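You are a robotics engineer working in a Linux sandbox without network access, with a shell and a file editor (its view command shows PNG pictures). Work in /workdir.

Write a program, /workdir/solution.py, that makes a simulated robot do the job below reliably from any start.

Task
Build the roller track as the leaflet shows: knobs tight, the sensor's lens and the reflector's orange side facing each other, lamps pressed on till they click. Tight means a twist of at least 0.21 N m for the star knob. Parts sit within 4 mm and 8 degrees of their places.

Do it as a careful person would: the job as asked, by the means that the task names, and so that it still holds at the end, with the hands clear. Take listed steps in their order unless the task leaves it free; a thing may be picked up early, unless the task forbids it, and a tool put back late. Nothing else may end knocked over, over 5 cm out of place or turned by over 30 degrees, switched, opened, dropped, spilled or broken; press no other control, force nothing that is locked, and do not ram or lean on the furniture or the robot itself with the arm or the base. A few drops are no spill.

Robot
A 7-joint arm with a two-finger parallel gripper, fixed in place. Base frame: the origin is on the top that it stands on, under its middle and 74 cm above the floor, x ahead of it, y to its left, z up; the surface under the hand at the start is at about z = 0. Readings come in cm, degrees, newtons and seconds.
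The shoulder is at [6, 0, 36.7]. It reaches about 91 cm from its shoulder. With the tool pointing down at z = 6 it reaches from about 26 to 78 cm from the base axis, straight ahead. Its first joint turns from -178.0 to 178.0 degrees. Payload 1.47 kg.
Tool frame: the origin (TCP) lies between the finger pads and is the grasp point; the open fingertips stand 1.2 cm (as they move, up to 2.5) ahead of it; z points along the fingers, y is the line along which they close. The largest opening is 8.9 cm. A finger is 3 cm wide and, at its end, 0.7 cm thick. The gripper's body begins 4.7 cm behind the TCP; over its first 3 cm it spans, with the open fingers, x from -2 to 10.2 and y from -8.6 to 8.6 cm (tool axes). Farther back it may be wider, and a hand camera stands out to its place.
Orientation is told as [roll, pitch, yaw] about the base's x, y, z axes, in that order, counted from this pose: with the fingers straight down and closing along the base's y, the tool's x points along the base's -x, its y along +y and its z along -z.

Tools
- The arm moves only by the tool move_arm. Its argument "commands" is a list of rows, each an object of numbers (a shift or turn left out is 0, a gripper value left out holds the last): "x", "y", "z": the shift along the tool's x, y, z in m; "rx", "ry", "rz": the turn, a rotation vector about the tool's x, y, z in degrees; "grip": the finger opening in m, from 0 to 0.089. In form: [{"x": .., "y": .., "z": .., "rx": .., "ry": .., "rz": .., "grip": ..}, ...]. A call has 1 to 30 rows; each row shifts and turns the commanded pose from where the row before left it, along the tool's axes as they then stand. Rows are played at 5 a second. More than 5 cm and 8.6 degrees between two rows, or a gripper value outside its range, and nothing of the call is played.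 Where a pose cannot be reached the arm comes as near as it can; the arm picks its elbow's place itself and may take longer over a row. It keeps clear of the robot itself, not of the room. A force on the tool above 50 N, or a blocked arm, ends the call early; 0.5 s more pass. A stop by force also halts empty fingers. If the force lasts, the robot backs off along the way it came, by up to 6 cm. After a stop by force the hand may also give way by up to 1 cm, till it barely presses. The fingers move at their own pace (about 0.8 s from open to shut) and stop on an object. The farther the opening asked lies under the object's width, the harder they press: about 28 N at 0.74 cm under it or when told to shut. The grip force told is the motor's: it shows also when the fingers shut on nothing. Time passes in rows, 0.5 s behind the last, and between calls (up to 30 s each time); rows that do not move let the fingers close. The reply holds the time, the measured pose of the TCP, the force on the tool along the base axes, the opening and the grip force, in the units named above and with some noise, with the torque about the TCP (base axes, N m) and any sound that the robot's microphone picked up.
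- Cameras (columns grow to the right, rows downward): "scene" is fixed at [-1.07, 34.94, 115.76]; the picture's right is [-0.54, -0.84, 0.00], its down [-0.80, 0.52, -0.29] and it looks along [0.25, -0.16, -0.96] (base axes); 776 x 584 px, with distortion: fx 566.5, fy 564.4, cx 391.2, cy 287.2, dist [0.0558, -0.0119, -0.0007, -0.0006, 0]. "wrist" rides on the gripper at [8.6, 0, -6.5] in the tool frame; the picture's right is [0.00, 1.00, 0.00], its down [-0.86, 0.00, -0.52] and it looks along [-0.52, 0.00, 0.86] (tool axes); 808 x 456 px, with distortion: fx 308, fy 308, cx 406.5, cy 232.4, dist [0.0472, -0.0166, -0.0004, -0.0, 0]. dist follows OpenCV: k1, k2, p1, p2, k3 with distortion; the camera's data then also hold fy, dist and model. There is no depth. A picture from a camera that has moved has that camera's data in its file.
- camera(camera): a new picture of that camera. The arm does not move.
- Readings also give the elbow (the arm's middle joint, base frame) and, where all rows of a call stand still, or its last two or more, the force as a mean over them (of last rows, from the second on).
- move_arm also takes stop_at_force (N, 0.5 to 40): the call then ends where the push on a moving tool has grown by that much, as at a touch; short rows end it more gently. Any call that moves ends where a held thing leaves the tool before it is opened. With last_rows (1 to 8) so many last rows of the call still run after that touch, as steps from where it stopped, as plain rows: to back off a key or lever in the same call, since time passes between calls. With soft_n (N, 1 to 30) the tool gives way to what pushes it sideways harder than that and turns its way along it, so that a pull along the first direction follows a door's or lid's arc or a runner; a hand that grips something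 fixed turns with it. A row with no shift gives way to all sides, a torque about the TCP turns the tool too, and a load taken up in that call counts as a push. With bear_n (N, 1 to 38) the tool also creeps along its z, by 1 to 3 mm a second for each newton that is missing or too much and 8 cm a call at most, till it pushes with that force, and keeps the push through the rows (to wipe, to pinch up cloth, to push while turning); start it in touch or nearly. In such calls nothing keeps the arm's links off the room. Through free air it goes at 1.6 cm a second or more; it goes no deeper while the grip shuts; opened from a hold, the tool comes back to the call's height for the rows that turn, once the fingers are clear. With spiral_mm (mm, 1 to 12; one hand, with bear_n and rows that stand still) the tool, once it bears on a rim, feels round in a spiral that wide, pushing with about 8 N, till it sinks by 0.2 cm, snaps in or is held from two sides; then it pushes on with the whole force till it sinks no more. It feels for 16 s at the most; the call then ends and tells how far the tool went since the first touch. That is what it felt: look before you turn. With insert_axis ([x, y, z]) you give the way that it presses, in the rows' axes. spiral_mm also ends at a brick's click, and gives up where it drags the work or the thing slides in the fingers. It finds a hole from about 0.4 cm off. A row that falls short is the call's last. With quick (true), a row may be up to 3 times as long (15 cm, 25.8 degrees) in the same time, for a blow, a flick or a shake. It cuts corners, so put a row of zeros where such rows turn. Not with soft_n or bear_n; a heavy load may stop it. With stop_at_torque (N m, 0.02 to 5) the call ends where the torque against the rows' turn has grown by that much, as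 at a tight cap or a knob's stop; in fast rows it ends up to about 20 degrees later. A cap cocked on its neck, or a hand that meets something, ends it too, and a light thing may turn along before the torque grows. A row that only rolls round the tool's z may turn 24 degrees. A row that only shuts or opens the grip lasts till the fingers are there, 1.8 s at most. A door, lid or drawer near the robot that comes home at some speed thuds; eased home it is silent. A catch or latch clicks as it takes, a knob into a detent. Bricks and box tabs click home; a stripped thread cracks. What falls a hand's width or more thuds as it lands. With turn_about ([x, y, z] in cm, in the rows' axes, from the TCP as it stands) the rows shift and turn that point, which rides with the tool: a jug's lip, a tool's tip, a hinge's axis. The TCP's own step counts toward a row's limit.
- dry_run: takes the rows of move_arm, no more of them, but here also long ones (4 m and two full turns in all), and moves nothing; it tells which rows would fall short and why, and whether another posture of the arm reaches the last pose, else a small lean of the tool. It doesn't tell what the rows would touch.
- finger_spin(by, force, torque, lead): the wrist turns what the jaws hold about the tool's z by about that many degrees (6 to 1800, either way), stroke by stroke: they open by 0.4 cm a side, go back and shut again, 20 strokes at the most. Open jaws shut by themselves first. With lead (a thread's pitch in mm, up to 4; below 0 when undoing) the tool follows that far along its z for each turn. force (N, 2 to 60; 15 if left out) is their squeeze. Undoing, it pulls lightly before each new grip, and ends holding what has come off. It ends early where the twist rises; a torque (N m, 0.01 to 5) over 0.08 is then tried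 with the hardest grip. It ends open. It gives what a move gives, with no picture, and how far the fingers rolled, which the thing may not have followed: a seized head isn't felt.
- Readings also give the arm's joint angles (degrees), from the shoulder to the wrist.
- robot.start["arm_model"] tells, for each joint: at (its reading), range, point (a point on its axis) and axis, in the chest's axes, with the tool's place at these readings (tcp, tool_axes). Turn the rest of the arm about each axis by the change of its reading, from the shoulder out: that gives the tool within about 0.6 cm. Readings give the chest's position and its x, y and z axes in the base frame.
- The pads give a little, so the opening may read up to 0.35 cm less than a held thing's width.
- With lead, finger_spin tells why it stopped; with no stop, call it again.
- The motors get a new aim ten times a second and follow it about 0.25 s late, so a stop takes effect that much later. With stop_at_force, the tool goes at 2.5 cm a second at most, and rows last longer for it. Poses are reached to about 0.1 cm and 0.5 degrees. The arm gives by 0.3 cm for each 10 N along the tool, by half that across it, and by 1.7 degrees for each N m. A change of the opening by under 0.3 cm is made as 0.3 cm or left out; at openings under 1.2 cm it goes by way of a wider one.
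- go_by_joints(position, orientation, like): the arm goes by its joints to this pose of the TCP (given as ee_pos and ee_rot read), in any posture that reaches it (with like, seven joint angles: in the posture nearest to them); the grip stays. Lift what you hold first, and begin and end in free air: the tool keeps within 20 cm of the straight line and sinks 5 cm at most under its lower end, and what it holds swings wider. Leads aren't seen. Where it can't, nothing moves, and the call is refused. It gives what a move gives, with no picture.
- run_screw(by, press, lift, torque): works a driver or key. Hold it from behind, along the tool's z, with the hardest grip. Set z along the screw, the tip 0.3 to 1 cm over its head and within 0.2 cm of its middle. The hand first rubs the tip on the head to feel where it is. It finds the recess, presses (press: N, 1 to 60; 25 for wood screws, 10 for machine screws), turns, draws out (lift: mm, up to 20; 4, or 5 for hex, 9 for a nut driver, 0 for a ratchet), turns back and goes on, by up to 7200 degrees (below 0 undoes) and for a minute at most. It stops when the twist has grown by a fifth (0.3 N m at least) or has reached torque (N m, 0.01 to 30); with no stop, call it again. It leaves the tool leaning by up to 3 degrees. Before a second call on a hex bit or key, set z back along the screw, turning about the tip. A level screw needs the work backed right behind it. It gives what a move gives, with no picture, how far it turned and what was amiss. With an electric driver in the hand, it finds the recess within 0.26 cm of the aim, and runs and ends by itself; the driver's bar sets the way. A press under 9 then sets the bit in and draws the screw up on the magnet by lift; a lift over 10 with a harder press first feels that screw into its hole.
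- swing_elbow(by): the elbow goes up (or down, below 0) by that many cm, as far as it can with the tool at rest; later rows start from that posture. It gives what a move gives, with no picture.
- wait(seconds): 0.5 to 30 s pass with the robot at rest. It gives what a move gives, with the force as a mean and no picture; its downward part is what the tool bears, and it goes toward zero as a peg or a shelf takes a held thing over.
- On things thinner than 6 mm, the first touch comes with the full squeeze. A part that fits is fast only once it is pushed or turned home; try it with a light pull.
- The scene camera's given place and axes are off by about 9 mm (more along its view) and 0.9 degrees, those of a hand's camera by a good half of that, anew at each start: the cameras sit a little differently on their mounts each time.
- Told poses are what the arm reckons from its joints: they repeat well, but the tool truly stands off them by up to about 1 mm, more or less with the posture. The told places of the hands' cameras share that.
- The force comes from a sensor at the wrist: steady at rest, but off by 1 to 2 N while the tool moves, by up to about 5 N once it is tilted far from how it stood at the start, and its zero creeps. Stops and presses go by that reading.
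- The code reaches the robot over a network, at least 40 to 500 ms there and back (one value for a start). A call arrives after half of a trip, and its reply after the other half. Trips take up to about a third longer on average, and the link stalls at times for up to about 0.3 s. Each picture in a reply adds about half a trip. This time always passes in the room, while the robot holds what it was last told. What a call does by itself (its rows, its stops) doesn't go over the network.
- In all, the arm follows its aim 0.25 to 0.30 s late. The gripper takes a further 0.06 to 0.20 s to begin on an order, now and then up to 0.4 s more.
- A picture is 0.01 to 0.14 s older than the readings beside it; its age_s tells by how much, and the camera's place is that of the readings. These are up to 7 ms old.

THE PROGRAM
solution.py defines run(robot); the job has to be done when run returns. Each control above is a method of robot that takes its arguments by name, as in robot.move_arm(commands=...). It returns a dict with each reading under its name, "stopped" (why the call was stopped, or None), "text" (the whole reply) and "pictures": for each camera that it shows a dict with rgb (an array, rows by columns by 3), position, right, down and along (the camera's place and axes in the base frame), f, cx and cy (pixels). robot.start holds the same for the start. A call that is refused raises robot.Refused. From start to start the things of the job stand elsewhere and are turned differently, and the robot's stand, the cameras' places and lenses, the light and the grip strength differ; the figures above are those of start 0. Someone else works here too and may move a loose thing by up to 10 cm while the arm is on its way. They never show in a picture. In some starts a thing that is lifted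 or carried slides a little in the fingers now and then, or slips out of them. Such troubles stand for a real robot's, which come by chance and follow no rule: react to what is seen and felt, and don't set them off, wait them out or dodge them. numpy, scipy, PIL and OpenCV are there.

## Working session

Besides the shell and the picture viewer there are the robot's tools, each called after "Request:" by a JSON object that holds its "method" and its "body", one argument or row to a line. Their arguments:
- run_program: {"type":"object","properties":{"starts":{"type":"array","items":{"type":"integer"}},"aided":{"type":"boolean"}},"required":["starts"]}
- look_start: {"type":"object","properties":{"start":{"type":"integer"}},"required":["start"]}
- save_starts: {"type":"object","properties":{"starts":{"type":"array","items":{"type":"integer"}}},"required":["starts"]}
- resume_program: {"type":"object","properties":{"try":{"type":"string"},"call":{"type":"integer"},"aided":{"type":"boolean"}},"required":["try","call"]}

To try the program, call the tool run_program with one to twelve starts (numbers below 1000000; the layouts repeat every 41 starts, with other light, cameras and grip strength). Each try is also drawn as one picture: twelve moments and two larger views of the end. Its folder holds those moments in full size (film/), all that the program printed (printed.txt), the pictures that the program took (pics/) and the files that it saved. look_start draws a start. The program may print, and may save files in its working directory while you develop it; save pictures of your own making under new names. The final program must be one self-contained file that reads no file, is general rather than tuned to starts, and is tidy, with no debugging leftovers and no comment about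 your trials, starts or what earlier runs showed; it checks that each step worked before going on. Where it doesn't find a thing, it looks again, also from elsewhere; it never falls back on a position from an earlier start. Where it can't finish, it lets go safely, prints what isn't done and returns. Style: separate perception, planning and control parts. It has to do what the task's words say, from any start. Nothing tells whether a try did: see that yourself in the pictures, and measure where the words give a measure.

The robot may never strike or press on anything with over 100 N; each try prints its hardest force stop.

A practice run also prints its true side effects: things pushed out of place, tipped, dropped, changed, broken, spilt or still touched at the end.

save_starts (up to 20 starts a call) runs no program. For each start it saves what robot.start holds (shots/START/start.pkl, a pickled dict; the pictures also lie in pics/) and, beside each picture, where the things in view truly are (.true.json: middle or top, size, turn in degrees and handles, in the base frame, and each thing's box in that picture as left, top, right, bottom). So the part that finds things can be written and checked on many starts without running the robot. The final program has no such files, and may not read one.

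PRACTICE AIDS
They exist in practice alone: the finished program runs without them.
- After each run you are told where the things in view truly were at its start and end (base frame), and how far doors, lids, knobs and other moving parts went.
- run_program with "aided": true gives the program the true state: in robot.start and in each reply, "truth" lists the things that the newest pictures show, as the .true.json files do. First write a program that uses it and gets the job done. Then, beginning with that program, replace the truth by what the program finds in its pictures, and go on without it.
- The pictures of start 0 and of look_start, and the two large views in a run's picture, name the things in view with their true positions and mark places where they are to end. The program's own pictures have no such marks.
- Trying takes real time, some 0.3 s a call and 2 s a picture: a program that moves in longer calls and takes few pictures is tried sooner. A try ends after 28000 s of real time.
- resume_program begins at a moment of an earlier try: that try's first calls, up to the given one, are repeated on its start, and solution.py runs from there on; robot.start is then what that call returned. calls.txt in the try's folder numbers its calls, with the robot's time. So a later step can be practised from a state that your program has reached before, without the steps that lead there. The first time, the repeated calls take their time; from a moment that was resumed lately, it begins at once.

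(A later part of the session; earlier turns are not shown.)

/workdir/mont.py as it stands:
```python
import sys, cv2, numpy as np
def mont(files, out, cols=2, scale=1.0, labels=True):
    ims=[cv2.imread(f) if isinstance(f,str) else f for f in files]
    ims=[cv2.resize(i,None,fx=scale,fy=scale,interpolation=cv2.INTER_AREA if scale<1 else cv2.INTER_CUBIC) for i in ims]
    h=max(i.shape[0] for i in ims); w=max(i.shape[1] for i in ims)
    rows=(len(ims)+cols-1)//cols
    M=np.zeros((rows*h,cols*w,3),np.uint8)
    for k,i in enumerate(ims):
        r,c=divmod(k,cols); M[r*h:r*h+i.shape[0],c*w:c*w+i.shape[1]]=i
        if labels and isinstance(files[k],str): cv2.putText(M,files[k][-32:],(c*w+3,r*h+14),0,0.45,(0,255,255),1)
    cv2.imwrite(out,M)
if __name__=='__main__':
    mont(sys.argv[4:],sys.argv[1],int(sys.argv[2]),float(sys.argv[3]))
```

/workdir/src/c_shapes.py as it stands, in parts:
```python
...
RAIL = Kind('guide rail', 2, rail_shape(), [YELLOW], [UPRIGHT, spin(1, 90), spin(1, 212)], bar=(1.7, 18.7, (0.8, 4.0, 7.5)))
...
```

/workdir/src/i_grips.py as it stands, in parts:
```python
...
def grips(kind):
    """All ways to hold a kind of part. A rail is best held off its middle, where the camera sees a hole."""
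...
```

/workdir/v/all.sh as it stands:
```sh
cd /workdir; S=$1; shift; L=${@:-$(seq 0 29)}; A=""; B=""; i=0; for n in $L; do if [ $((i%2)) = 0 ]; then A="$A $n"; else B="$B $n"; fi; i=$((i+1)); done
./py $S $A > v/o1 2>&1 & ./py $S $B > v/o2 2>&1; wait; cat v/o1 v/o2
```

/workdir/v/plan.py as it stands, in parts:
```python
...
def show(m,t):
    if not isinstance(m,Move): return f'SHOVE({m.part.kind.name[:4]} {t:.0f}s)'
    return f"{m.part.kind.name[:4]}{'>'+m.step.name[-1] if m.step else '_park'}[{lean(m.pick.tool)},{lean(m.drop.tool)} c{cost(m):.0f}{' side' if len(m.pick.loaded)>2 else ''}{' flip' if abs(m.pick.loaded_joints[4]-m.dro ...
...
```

```bash
cd /workdir && sed -i "s/return f'SHOVE({m.part.kind.name\[:4\]} {t:.0f}s)'/return f'SHOVE({m.part.kind.name[:4]} top={m.on_top} c{m.pick.cost:.1f} {(m.place-m.part.pose)[:2,3].round()} {t:.0f}s)'/" v/plan.py && (bash v/all.sh v/plan.py > v/planall.txt 2>&1 &) ; cat > v/t11.py <<'E'
from dev import *
for r in RAIL.rests: print(r[:3,:3].round(2).tolist(), r[:3,3])
print([ (np.round(g.point,1).tolist()) for g in grips(RAIL)][:3], len(grips(RAIL)))
E
./py v/t11.py; awk '$2>="#243" && $2<="#262" && length($2)==4' runs/020_start8/log.txt | cut -c1-200;  awk '$2>="#229" && $2<="#246" && length($2)==4' runs/027_start0/log.txt | cut -c1-200
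```

```text
[[1.0, 0.0, 0.0], [0.0, 1.0, 0.0], [0.0, 0.0, 1.0]] [-0.5  -0.    0.01]
[[0.0, 0.0, 1.0], [0.0, 1.0, 0.0], [-1.0, 0.0, 0.0]] [-1.18 -0.    2.25]
[[-0.85, 0.0, -0.53], [0.0, 1.0, 0.0], [0.53, 0.0, -0.85]] [ 1.05 -0.    0.98]
[[2.1, 0.0, 1.4], [2.1, 0.0, 1.4], [2.1, 0.0, 1.4]] 844
   474 #243        move_arm {'stop_at_force': 15} [ 12.76 -22.75   7.38] w 0.0 F [-0.3, 0.0, -0.3] stopped in row 7: the held thing left the tool; the commanded pose is now the measured one [] [] 
   474 #243  SETBACK the guide rail slipped out of the fingers []
   479 #245   look_again ['guide rail'] [ 12.76 -22.75   1.99]
   495 #257    DISPLACED ['roller 6']
   495 #257    search 5 views cpu 1.61 [('guide rail', [0.8, -25.1, 1.2], 1.0, 0.88), ('steel roller', [0.0, -5.2, 5.3], 0.0, 0.64)]  []
   495 #257  ADVANCE roller 6
   495 #257  ADVANCE far guide rail
   495 #257   MOVE guide rail at [  0.8 -25.1   1.2] -> far guide rail lean 12,12 cost 5.6,2.5,1.5 op 1.4,1.5 ways 2
   506 #261    refit approach guide rail score 0.95 moved [0.02 0.2 ] err [-0.02 -0.07 -0.01]
   422 #229        move_arm {'stop_at_force': 15} [27.97 34.88 14.04] w 0.0 F [0.3, 0.7, 0.0] stopped in row 12: the held thing left the tool; the commanded pose is now the measured on [] [] 
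   422 #229  SETBACK the end stop slipped out of the fingers []
   425 #231   look_again ['end stop'] [27.97 34.88  2.  ]
   436 #240    search 3 views cpu 0.31 [('end stop', [28.1, 34.5, 4.3], 1.0, 0.8)]  []
   436 #240  ADVANCE end stop
   436 #240   MOVE end stop at [28.1 34.5  4.3] -> end stop lean 12,12 cost 0.0,1.1,0.4 op 2.2,2.2 ways 2
   442 #244    refit approach end stop score 0.91 moved [0.1  1.03] err [ 0.13 -0.01 -0.01]
   448 #246    grasped w 0.4
```

```bash
cd /workdir && sleep 100; cat v/planall.txt v/o1 v/o2 | cut -c1-330
```

```text
0 stee>5[6,2 c4 7s] 25 moves 25s
2 star_park[31,60 c14] 26 moves 24s
4 guid_park[0,0 c2] star_park[41,10 c17] stee>1[2,2 c3 6s] star_park[31,60 c16] 26 moves 28s
6 SHOVE(star top=False c5.0 [  0. -10.] 85s) guid>l[0,0 c2 10s] star_park[0,0 c1 11s] 27 moves 121s
1 red _park[0,0 c2] guid>l[0,0 c8 flip] sens_park[41,50 c15 flip] 27 moves 15s
3 gree_park[50,40 c10] 25 moves 15s
5 sens_park[0,0 c1] 25 moves 21s
7 star_park[40,0 c15] stee>1[2,2 c4 7s] star_park[50,40 c14] 25 moves 19s
9 star_park[31,60 c15] 23 moves 14s
11 guid>l[0,0 c10 flip] 25 moves 30s
13  23 moves 17s
15 star_park[36,60 c21] stee>5[2,2 c5 8s] 23 moves 26s
17 stee>1[6,2 c4 8s] 24 moves 22s
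19 brak_park[33,25 c17] sens_park[41,50 c12] 25 moves 21s
```

```bash
cd /workdir && cat v/planall.txt | cut -c1-220 | head -120; ps aux | grep -c "plan.py"; wc -l src/*.py; nproc
```

```text
4
    17 src/a_head.py
   256 src/b_geometry.py
   209 src/c_shapes.py
   294 src/d_vision.py
   322 src/e_finding.py
   172 src/f_scene.py
   163 src/g_kinematics.py
   175 src/h_routes.py
   388 src/i_grips.py
    93 src/k_arm.py
   408 src/m_job.py
  2497 total
2
```

```bash
cd /workdir; cat src/a_head.py src/b_geometry.py src/c_shapes.py
```

```text
"""Builds the roller track that the leaflet shows.

Parts of this file: geometry and the shapes of the kit; perception (pictures to poses);
planning (grips, views and free paths); control (the arm); the job itself.
Lengths are in cm. A pose is a 4 x 4 matrix in the robot's base frame.
"""
import collections
import contextlib
import functools
import itertools
import re

import cv2
import numpy as np
from scipy import ndimage
from scipy.sparse.csgraph import dijkstra
from scipy.spatial.transform import Rotation


# ======================================================================================
# Geometry
# ======================================================================================

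X, Y, Z = np.eye(3)


def dot(a, b):
    return np.einsum('...i,...i', a, b)


def length(v):
    return np.sqrt(dot(v, v))


def unit(v):
    return v / (length(v)[..., None] + 1e-12)


def spin(axis, degrees):
    """Rotation matrices about coordinate axis 0, 1 or 2."""
    angle = np.radians(degrees)
    i, j = (axis + 1) % 3, (axis + 2) % 3
    matrix = np.zeros(np.shape(angle) + (3, 3))
    matrix[..., axis, axis] = 1
    matrix[..., i, i] = matrix[..., j, j] = np.cos(angle)
    matrix[..., j, i] = np.sin(angle)
    matrix[..., i, j] = -np.sin(angle)
    return matrix


def pose(position=(0, 0, 0), rotation=np.eye(3)):
    matrix = np.eye(4)
    matrix[:3, :3], matrix[:3, 3] = rotation, position
    return matrix


def turned(axis, degrees):
    return pose(rotation=spin(axis, degrees))


def flat_pose(x, y, yaw, z=0.0):
    return pose((x, y, z), spin(2, yaw))


def inverse(matrix):
    return pose(-matrix[:3, :3].T @ matrix[:3, 3], matrix[:3, :3].T)


def apply(matrix, points):
    return np.asarray(points, float) @ matrix[:3, :3].T + matrix[:3, 3]


def shifted(matrix, by):
    return pose(matrix[:3, 3] + by, matrix[:3, :3])


def nudged(matrix, step):
    """The pose shifted by step[:3] and turned about its origin by the vector step[3:] (rad)."""
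    return pose(matrix[:3, 3] + step[:3], Rotation.from_rotvec(step[3:]).as_matrix() @ matrix[:3, :3])


def difference(a, b):
    """The step that nudges pose a into pose b."""
    return np.r_[b[:3, 3] - a[:3, 3], Rotation.from_matrix(b[:3, :3] @ a[:3, :3].T).as_rotvec()]


def apart(a, b):
    """Distance (cm) and angle (degrees) between two poses."""
    step = difference(a, b)
    return length(step[:3]), np.degrees(length(step[3:]))


def between(a, b, shift=1.0, angle=5.0):
    """Poses on the straight way from a (left out) to b, at most shift and angle apart."""
    step = difference(a, b)
    far, turn = apart(a, b)
    count = int(max(1, np.ceil(far / shift), np.ceil(turn / angle)))
    return [nudged(a, step * (i + 1) / count) for i in range(count)]


def angle_between(a, b):
    return np.degrees(np.arccos(np.clip(unit(a) @ unit(b), -1, 1)))


def heading(v):
    return np.degrees(np.arctan2(v[1], v[0]))


def wrapped(degrees):
    return (degrees + 180) % 360 - 180


def aligning(a, b):
    """The smallest rotation that takes direction a to direction b."""
    axis = np.cross(a, b)
    return Rotation.from_rotvec(unit(axis) * np.arctan2(length(axis), a @ b)).as_matrix()


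class Solid:
    """A union of painted boxes and cylinders; a cylinder's axis is its own z."""

    def __init__(self, round_, centre, axes, half, paint):
        self.round, self.centre, self.axes, self.half, self.paint = round_, centre, axes, half, paint

    def fields(self):
        return self.round, self.centre, self.axes, self.half, self.paint

    def __len__(self):
        return len(self.round)

    def __add__(self, other):
        return union([self, other])

    def __getitem__(self, which):
        return Solid(*(field[which] for field in self.fields()))

    def at(self, matrix):
        return Solid(self.round, apply(matrix, self.centre), matrix[:3, :3] @ self.axes, self.half, self.paint)

    def bounds(self):
        """Lower and upper corners of a box along the axes around each piece."""
        boxy = np.einsum('nij,nj->ni', np.abs(self.axes), self.half)
        along = np.abs(self.axes[:, :, 2])
        rounded = along * self.half[:, 2:] + np.sqrt(np.clip(1 - along ** 2, 0, 1)) * self.half[:, :1]
        reach = np.where(self.round[:, None], rounded, boxy)
        return self.centre - reach, self.centre + reach

    def distance(self, points, limit=3.0):
        """Signed distance of each point from the surface, capped at limit (one or one a point)."""
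        flat = points.reshape(-1, 3)
        result = np.broadcast_to(limit, points.shape[:-1]).astype(float).ravel()
        low, high = self.bounds
        margin = result.max()
        close = ((low - margin < flat.max(0)) & (high + margin > flat.min(0))).all(1)
        for i in np.nonzero(close)[0]:
            near = np.nonzero(((flat > low[i] - margin) & (flat < high[i] + margin)).all(1))[0]
            local = np.abs((flat[near] - self.centre[i]) @ self.axes[i])
            if self.round[i]:
                out = np.c_[np.hypot(local[:, 0], local[:, 1]), local[:, 2]] - self.half[i, 1:]
            else:
                out = local - self.half[i]
            gap = np.sqrt((np.maximum(out, 0) ** 2).sum(1)) + np.minimum(out.max(1), 0)
            result[near] = np.minimum(result[near], gap)
        return result.reshape(points.shape[:-1])

    def cast(self, eye, rays):
        """Where unit rays from eye first hit: depth (inf if not), piece (-1 if not), normal."""
        depth, piece, normal = np.full(len(rays), np.inf), np.full(len(rays), -1), np.zeros_like(rays)
        offset = self.centre - eye
        reach = (self.half ** 2).sum(1)
        span = (offset ** 2).sum(1)
        along = offset @ rays.T
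        i, k = np.nonzero((span < reach)[:, None] | ((along > 0) & ((span - reach)[:, None] < along ** 2)))
        if not len(i):
            return depth, piece, normal
        start = -np.einsum('ni,nij->nj', offset, self.axes)[i]
        way = np.einsum('ni,nij->nj', rays[k], self.axes[i])
        way[np.abs(way) < 1e-9] = 1e-9
        middle, spread = -start / way, self.half[i] / np.abs(way)
        enter, leave = middle - spread, middle + spread
        tube = self.round[i]
        a = (way[tube, :2] ** 2).sum(1)
        b = (start[tube, :2] * way[tube, :2]).sum(1) / a
        root = b * b - ((start[tube, :2] ** 2).sum(1) - self.half[i[tube], 0] ** 2) / a
        root = np.sign(root) * np.sqrt(np.abs(root))
        enter[tube, :2], leave[tube, :2] = (-b - root)[:, None], (-b + root)[:, None]
        first = enter.max(1)
        hits = np.nonzero((first < leave.min(1)) & (first > 0))[0]
        hits = hits[np.argsort(first[hits], kind='stable')]
        hits = hits[np.unique(k[hits], return_index=True)[1]]
        face = enter[hits].argmax(1)
        local = -np.eye(3)[face] * np.sign(way[hits])
        side = tube[hits] & (face < 2)
        local[side] = unit((start[hits] + first[hits, None] * way[hits])[side] * (1, 1, 0))
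        depth[k[hits]], piece[k[hits]] = first[hits], i[hits]
        normal[k[hits]] = np.einsum('nij,nj->ni', self.axes[i[hits]], local)
        return depth, piece, normal

    def outline(self, eye, spacing):
        """Points and tangents on all edges, and on the cylinders' flanks as seen from eye."""
        points, tangents = [], []
        for tube, centre, axes, half in zip(self.round, self.centre, self.axes, self.half):
            if tube:
                count = int(max(8, 2 * np.pi * half[0] / spacing))
                ring = spin(2, np.arange(count) * 360 / count)
                local = [ring[:, :, 0] * half[0] + end * half[2] * Z for end in (-1, 1)]
                way = [ring[:, :, 1]] * 2
                seen_from = (eye - centre) @ axes
                spread = np.degrees(np.arccos(min(1, half[0] / (np.hypot(*seen_from[:2]) + 1e-9))))
                steps = spaced(half[2], spacing)[:, None] * Z
                for side in (-1, 1):
                    local.append(spin(2, heading(seen_from) + side * spread)[:, 0] * half[0] + steps)
                    way.append(np.broadcast_to(Z, steps.shape))
            else:
                local, way = [], []
                for axis in range(3):
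                    steps = spaced(half[axis], spacing)[:, None] * np.eye(3)[axis]
                    corners = np.roll([(0, 1, 1), (0, 1, -1), (0, -1, 1), (0, -1, -1)], axis, 1) * half
                    local.append((corners[:, None] + steps).reshape(-1, 3))
                    way.append(np.broadcast_to(np.eye(3)[axis], local[-1].shape))
            points.append(np.concatenate(local) @ axes.T + centre)
            tangents.append(np.concatenate(way) @ axes.T)
        return np.concatenate(points), np.concatenate(tangents)

    def skin(self, spacing):
        """Points on the outer surface, with their normals and paints."""
        points, normals, paints = [], [], []
        for tube, centre, axes, half, paint in zip(*self.fields()):
            local, out = [], []
            steps = [np.linspace(-h, h, int(np.ceil(2 * h / spacing)) + 1) for h in half]
            if tube:
                count = int(max(8, 2 * np.pi * half[0] / spacing))
                ring = spin(2, np.arange(count) * 360 / count)[:, :, 0]
                local.append((ring * half[0] + steps[2][:, None, None] * Z).reshape(-1, 3))
                out.append(np.tile(ring, (len(steps[2]), 1)))
            for axis in ((2,) if tube else range(3)):
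                for side in (-1, 1):
                    grid = [[side * half[i]] if i == axis else steps[i] for i in range(3)]
                    face = np.stack(np.meshgrid(*grid), -1).reshape(-1, 3)
                    local.append(face[np.hypot(face[:, 0], face[:, 1]) < half[0]] if tube else face)
                    out.append(np.broadcast_to(side * np.eye(3)[axis], local[-1].shape))
            points.append(np.concatenate(local) @ axes.T + centre)
            normals.append(np.concatenate(out) @ axes.T)
            paints.append(np.full(len(points[-1]), paint))
        points, normals, paints = map(np.concatenate, (points, normals, paints))
        outer = self.distance(points + 0.02 * normals) > 0.01
        return points[outer], normals[outer], paints[outer]


def spaced(half, spacing):
    count = int(max(1, round(2 * half / spacing)))
    return ((np.arange(count) + 0.5) / count * 2 - 1) * half


def union(solids):
    return Solid(*(np.concatenate(field) for field in zip(*(solid.fields() for solid in solids))))


def box(xs, ys, zs, paint):
    ends = np.array([xs, ys, zs], float)
    half = np.abs(ends[:, 1] - ends[:, 0]) / 2
    return Solid(np.array([False]), ends.mean(1)[None], np.eye(3)[None], half[None], np.array([paint]))


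def rod(radius, zs, paint, at=(0, 0)):
    centre = np.array([[at[0], at[1], np.mean(zs)]], float)
    half = np.array([[radius, radius, abs(zs[1] - zs[0]) / 2]])
    return Solid(np.array([True]), centre, np.eye(3)[None], half, np.array([paint]))


def around(middle, half):
    return middle - half, middle + half


# ======================================================================================
# The shapes of the kit, its holders and the hand
# ======================================================================================

BLUE, CYAN, YELLOW, ORANGE, RED, GREEN, WOOD, PAPER, BLACK, WHITE, METAL, PLAIN, BRIGHT, SHINY = range(14)

# The frame's x points to the lamp's side, its y from the end stop to the first roller.
FRAME_TOP = 6.2
ROLLER_SLOTS = 17.85 - 4.6 * np.arange(8)
STOP_SLOT = -18.52
STUDS = [(x, y) for x in (10.0, -10.0) for y in (15.2, -11.8)]
STUD_TOP = 7.3
SOCKET_X, SOCKET_Y = 12.55, -3.95
POST, POST_SEAT = (13.7, 6.0), 11.2
RAIL_PLATE = 0.3
RACK_SLOTS = 4.18 * np.arange(8) - 16.0
RACK_STOP, RACK_FLOOR, RACK_AXLE = 16.7, 0.8, 2.4
BOARD_TOP = 1.2
PEGS = [(-12.0 + 7.5 * i, 3.0) for i in range(4)]
HOLDERS = [(-11.5, -3.0), (-4.5, -3.0)]
LAMP_HEIGHT = 3.5
KNOB_TORQUE, KNOB_LEAD = 0.3, 1.25
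LAMP_PUSHES, DRAG_PUSH = (28, 36), 5
WIDE = 8.9


def socket_shape(x, y, zs, paint):
    walls = []
    for side in (-1, 1):
        walls.append(box((x + side * 0.58, x + side * 1.25), around(y, 1.25), zs, paint))
        walls.append(box(around(x, 0.58), (y + side * 0.58, y + side * 1.25), zs, paint))
    return union(walls)


def frame_shape():
    pieces = []
    cuts = [-20.45, *around(STOP_SLOT, 0.28)]
    cuts += [edge for slot in ROLLER_SLOTS[::-1] for edge in around(slot, 0.6)] + [20.45]
    whole = around(0, 20.45)
    for side in (-1, 1):
        strip = (7.8 * side, 9.0 * side)
        pieces += [box(strip, cuts[i:i + 2], (5.0, FRAME_TOP), BLUE) for i in range(0, len(cuts), 2)]
        pieces += [box(strip, (cuts[2], 20.45), (3.7, 5.0), BLUE), box(strip, cuts[:2], (3.0, 5.0), BLUE),
                   box(strip, (cuts[2], -17.0), (3.0, 3.7), BLUE), box(strip, (-20.45, -17.0), (2.5, 3.0), BLUE),
                   box((9.0 * side, 11.3 * side), whole, (4.2, FRAME_TOP), BLUE),
                   box((9.0 * side, 9.8 * side), whole, (0.3, 4.2), BLUE),
                   box((9.0 * side, 12.0 * side), whole, (0.0, 0.3), BLUE),
                   socket_shape(SOCKET_X * side, SOCKET_Y, (3.7, FRAME_TOP), BLUE)]
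    pieces += [box((-9.0, 9.0), around(y, 0.97), (0.0, 2.15), METAL) for y in (-15.0, 0.0, 15.0)]
    pieces += [rod(0.3, (FRAME_TOP, STUD_TOP), METAL, stud) for stud in STUDS]
    pieces += [box((11.3, 15.6), around(POST[1], 2.0), (5.2, FRAME_TOP), BLUE),
               rod(0.75, (FRAME_TOP, 10.2), BLACK, POST), rod(1.86, (10.2, POST_SEAT), BLACK, POST),
               rod(0.9, (POST_SEAT, POST_SEAT + 0.65), BLACK, POST)]
    return union(pieces)


def rack_shape():
    cuts = [-18.0] + [edge for slot in RACK_SLOTS for edge in around(slot, 0.55)] + [RACK_STOP - 0.4]
    pieces = [box((-18.0, 18.1), (-9.45, 9.45), (0, RACK_FLOOR), WOOD)]
    for side in (-1, 1):
        wall = (7.65 * side, 9.45 * side)
        pieces += [box(cuts[i:i + 2], wall, (2.1, 3.0), WOOD) for i in range(0, len(cuts), 2)]
        pieces += [box((cuts[0], cuts[-1]), wall, (RACK_FLOOR, 2.1), WOOD),
                   box((15.3, cuts[-1]), (4.9 * side, 7.65 * side), (RACK_FLOOR, 3.0), WOOD),
                   box((17.1, 18.1), (4.9 * side, 9.45 * side), (RACK_FLOOR, 3.0), WOOD)]
    return union(pieces)


def board_shape():
    pieces = [box((-15.0, 15.0), (-5.5, 5.5), (0, BOARD_TOP), WOOD)]
    pieces += [rod(0.27, (BOARD_TOP, 2.1), WOOD, peg) for peg in PEGS]
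    pieces += [socket_shape(x, y, (BOARD_TOP, 2.8), WOOD) for x, y in HOLDERS]
    return union(pieces)


def roller_shape(paint):
    return union([rod(1.25, (-7.15, 7.15), paint), rod(0.3, (-8.8, 8.8), METAL),
                  rod(1.22, (7.15, 7.3), BLACK), rod(1.22, (-7.3, -7.15), BLACK)])


def stop_shape():
    stripes = (-3.5, -2.45, -1.05, 1.05, 2.45, 3.5)
    return union([box((-0.2, 0.2), (-8.8, 8.8), stripes[i:i + 2], WHITE if i % 2 else RED) for i in range(5)])


def rail_shape():
    """The origin lies on the underside, midway between the holes; the wall is on the +x side."""
    holes = [rod(0.5, (-0.01, RAIL_PLATE + 0.01), PLAIN, (0, y)) for y in (-13.5, 13.5)]
    return union([box((-1.25, 1.95), (-18.7, 18.7), (0, RAIL_PLATE), YELLOW),
                  box((1.95, 2.25), (-18.7, 18.7), (0, 2.37), YELLOW), *holes])


def hand_tip(opening):
    """How far the fingertips stand ahead of the TCP."""
    return np.sqrt(5.5 ** 2 - (opening / 2 - 0.9) ** 2) - 3.0


def finger_shapes(opening, grow=0.0):
    """Each finger is a stair of blocks: half width, reach out from the pad's face, and distance behind the tip."""
    tip = hand_tip(opening)
    stair = ((1.55, 0, 0.65, 0, 4.0), (0.95, 0.65, 1.2, 0.8, 4.0), (1.4, 0.2, 1.65, 3.3, 7.0), (1.1, 1.65, 2.3, 4.3, 8.5),
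             (1.1, 2.3, 3.0, 4.95, 8.5), (1.1, 3.0, 4.8, 5.6, 8.5))
    return union([box(around(0, half + grow), (side * (opening / 2 + near - grow), side * (opening / 2 + far + grow)),
                      (tip - end, tip - start + grow), BLACK) for half, near, far, start, end in stair for side in (-1, 1)])


PALM = union([box((-2.0, 2.8), (-5.2, 5.2), (-7.7, -4.7), BLACK), box((-3.75, 3.75), (-5.2, 5.2), (-16.0, -7.7), WHITE),
              box((-5.8, -3.3), (-2.5, 2.5), (-12.0, -8.0), BLACK), box((7.2, 10.9), (-1.4, 1.4), (-10.0, -6.3), BLACK),
              box((3.75, 9.0), (-1.4, 1.4), (-16.0, -9.0), BLACK), box((-1.5, 1.5), (-6.5, -3.8), (-18.0, -15.0), BLACK),
              rod(4.0, (-25.0, -16.0), WHITE)])
FRAME, RACK, BOARD = frame_shape(), rack_shape(), board_shape()
MAST = (-11.0, 17.0)
PEDESTAL = union([box((-15.0, 13.9), (-13.1, 21.3), (6.7, 10.1), BLACK), rod(13.0, (0.0, 6.7), BLACK),
                  rod(4.0, (10.1, 120.0), BLACK, MAST)])
LEAFLET = (box((0.0, 0.3), (-21.0, 21.0), (0.0, 30.2), PAPER).at(pose((0, 0, 0.3), spin(1, 30)))
           + box((0.5, 17.0), (-21.0, 21.0), (0.0, 0.4), BLACK))
BENCH = np.array([42.0, 60.0])
WALL = box((41.5, 60.0), (-150.0, 150.0), (0.0, 200.0), PLAIN)


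class Kind:
    """A kind of part: its shape, the ways it can rest, and the paints by which it is spotted.

    A round part turns into itself about its own z, a two-ended one looks the same upside down; alike
    holds all such turns. A long part has a bar (half width, half length, heights of its middle) by which
    it is spotted, and lies along y in its rests. A mark is the paint that tells its front.
    """

    def __init__(self, name, count, shape, cues, rests, round_=False, two_ended=False, bar=None, mark=None):
        self.name, self.count, self.shape, self.cues = name, count, shape, cues
        self.round, self.bar, self.mark = round_, bar, mark
        low, high = shape.bounds
        self.middle, self.size = (low.min(0) + high.max(0)) / 2, high.max(0) - low.min(0)
        self.points, self.normals, self.paints = shape.skin(0.9 if bar else 0.55)
        core = np.r_[self.points, self.points - 0.6 * self.normals, self.points - 1.2 * self.normals]
        depths = -shape.distance(core)
        self.core, self.depths = core[depths > -0.02], depths[depths > -0.02]
        self.rests = [self.resting(rotation) for rotation in rests]
        spins = [turned(2, turn) for turn in range(0, 360, (4 if bar else 10) if round_ else 180 if two_ended else 360)]
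        self.alike = np.array(spins + [turn @ turned(0, 180) for turn in spins if two_ended])

    def resting(self, rotation):
        """The pose with these axes whose middle lies over the origin and whose foot is on the ground."""
        middle = rotation @ self.middle
        return pose((-middle[0], -middle[1], -self.foot(pose(rotation=rotation))), rotation)

    def foot(self, place):
        return self.shape.at(place).bounds[0][:, 2].min()


def head_on_stem(*head):
    return union([box(around(0, 0.48), around(0, 0.48), (0, 4.85), METAL), *head])


def lamp_shape(paint, top):
    return union([rod(1.86, (0, 0.8), BLACK), rod(1.84, (0.8, LAMP_HEIGHT), paint), top])


UPRIGHT, LYING, UPSIDE_DOWN = np.eye(3), spin(0, 90), spin(0, 180)
ON_A_SIDE = [LYING @ spin(2, turn) for turn in (0, 90, 180, 270)]

STEEL_ROLLER = Kind('steel roller', 6, roller_shape(METAL), [SHINY], [LYING], True, True, (1.25, 7.3, (1.25, 2.4, 4.5, 7.0)))
BRAKE_ROLLER = Kind('brake roller', 2, roller_shape(ORANGE), [ORANGE], [LYING], True, True, (1.25, 7.2, (1.25, 2.4, 4.5, 7.0)))
END_STOP = Kind('end stop', 1, stop_shape(), [RED], [UPRIGHT, spin(1, 90)], False, True, (0.6, 8.8, (0.4, 4.3, 7.0)))
RAIL = Kind('guide rail', 2, rail_shape(), [YELLOW], [UPRIGHT, spin(1, 90), spin(1, 212)], bar=(1.7, 18.7, (0.8, 4.0, 7.5)))
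KNOB = Kind('star knob', 4, rod(0.81, (0, 2.58), BLACK) + rod(1.48, (2.58, 3.87), BLACK), [BLACK],
            [UPRIGHT, LYING, UPSIDE_DOWN], True)
SENSOR = Kind('sensor', 1, head_on_stem(box(around(0, 1.06), around(0, 0.98), (4.85, 8.0), CYAN),
                                        rod(0.6, (1.06, 1.2), RED).at(pose((0, 0, 6.4), spin(1, 90)))),
              [CYAN], [UPRIGHT, *ON_A_SIDE, UPSIDE_DOWN], mark=RED)
REFLECTOR = Kind('reflector', 1, head_on_stem(box(around(0, 0.57), around(0, 1.58), (4.85, 8.0), WHITE),
                                              box((0.57, 0.61), around(0, 1.4), (5.02, 7.82), ORANGE)),
                 [BRIGHT, ORANGE], [UPRIGHT, *ON_A_SIDE, UPSIDE_DOWN], mark=ORANGE)
GREEN_LAMP = Kind('green lamp', 1, lamp_shape(GREEN, rod(0.9, (LAMP_HEIGHT, LAMP_HEIGHT + 0.6), BLACK)), [GREEN],
                  [UPRIGHT, LYING, UPSIDE_DOWN], True)
RED_LAMP = Kind('red lamp', 1, lamp_shape(RED, rod(1.86, (LAMP_HEIGHT, LAMP_HEIGHT + 0.15), BLACK)), [RED],
                [UPRIGHT, LYING, UPSIDE_DOWN], True)
KINDS = [RAIL, BRAKE_ROLLER, END_STOP, STEEL_ROLLER, GREEN_LAMP, SENSOR, RED_LAMP, REFLECTOR, KNOB]


class Step:
    """A step of the leaflet: where a part goes in the frame's axes, and how it is fixed there.

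    The part first meets the frame entry cm above its place; the hand may lean by so many degrees.
    """

    def __init__(self, name, kind, position, rotation, entry, lean, fixing='laid'):
        self.name, self.kind, self.place = name, kind, pose(position, rotation)
        self.entry, self.lean, self.fixing = entry, lean, fixing


def leaflet_steps():
    steps = [Step(f'roller {i + 1}', STEEL_ROLLER if i < 6 else BRAKE_ROLLER, (0, y, 5.3), spin(1, 90), 1.2, 42)
             for i, y in enumerate(ROLLER_SLOTS)]
    steps.append(Step('end stop', END_STOP, (0, STOP_SLOT, 6.5), spin(2, 90), 3.2, 42))
    steps += [Step(f'{side} guide rail', RAIL, (x, 1.7, FRAME_TOP), spin(2, turn), 1.1, 42)
              for side, x, turn in (('far', 10, 180), ('near', -10, 0))]
    steps += [Step(f'star knob {i + 1}', KNOB, (x, y, FRAME_TOP + RAIL_PLATE), UPRIGHT, 0.8, 1, 'screwed')
              for i, (x, y) in enumerate(STUDS)]
    return steps + [Step('reflector', REFLECTOR, (SOCKET_X, SOCKET_Y, 4.2), spin(2, 180), 2.0, 42),
                    Step('sensor', SENSOR, (-SOCKET_X, SOCKET_Y, 4.2), UPRIGHT, 2.0, 42),
                    Step('green lamp', GREEN_LAMP, (*POST, POST_SEAT), UPRIGHT, 0.65, 1, 'clicked'),
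                    Step('red lamp', RED_LAMP, (*POST, POST_SEAT + LAMP_HEIGHT + 0.1), UPRIGHT, 0.6, 1, 'clicked')]


STEPS = leaflet_steps()
TRACK = union([step.kind.shape.at(step.place) for step in STEPS])
```

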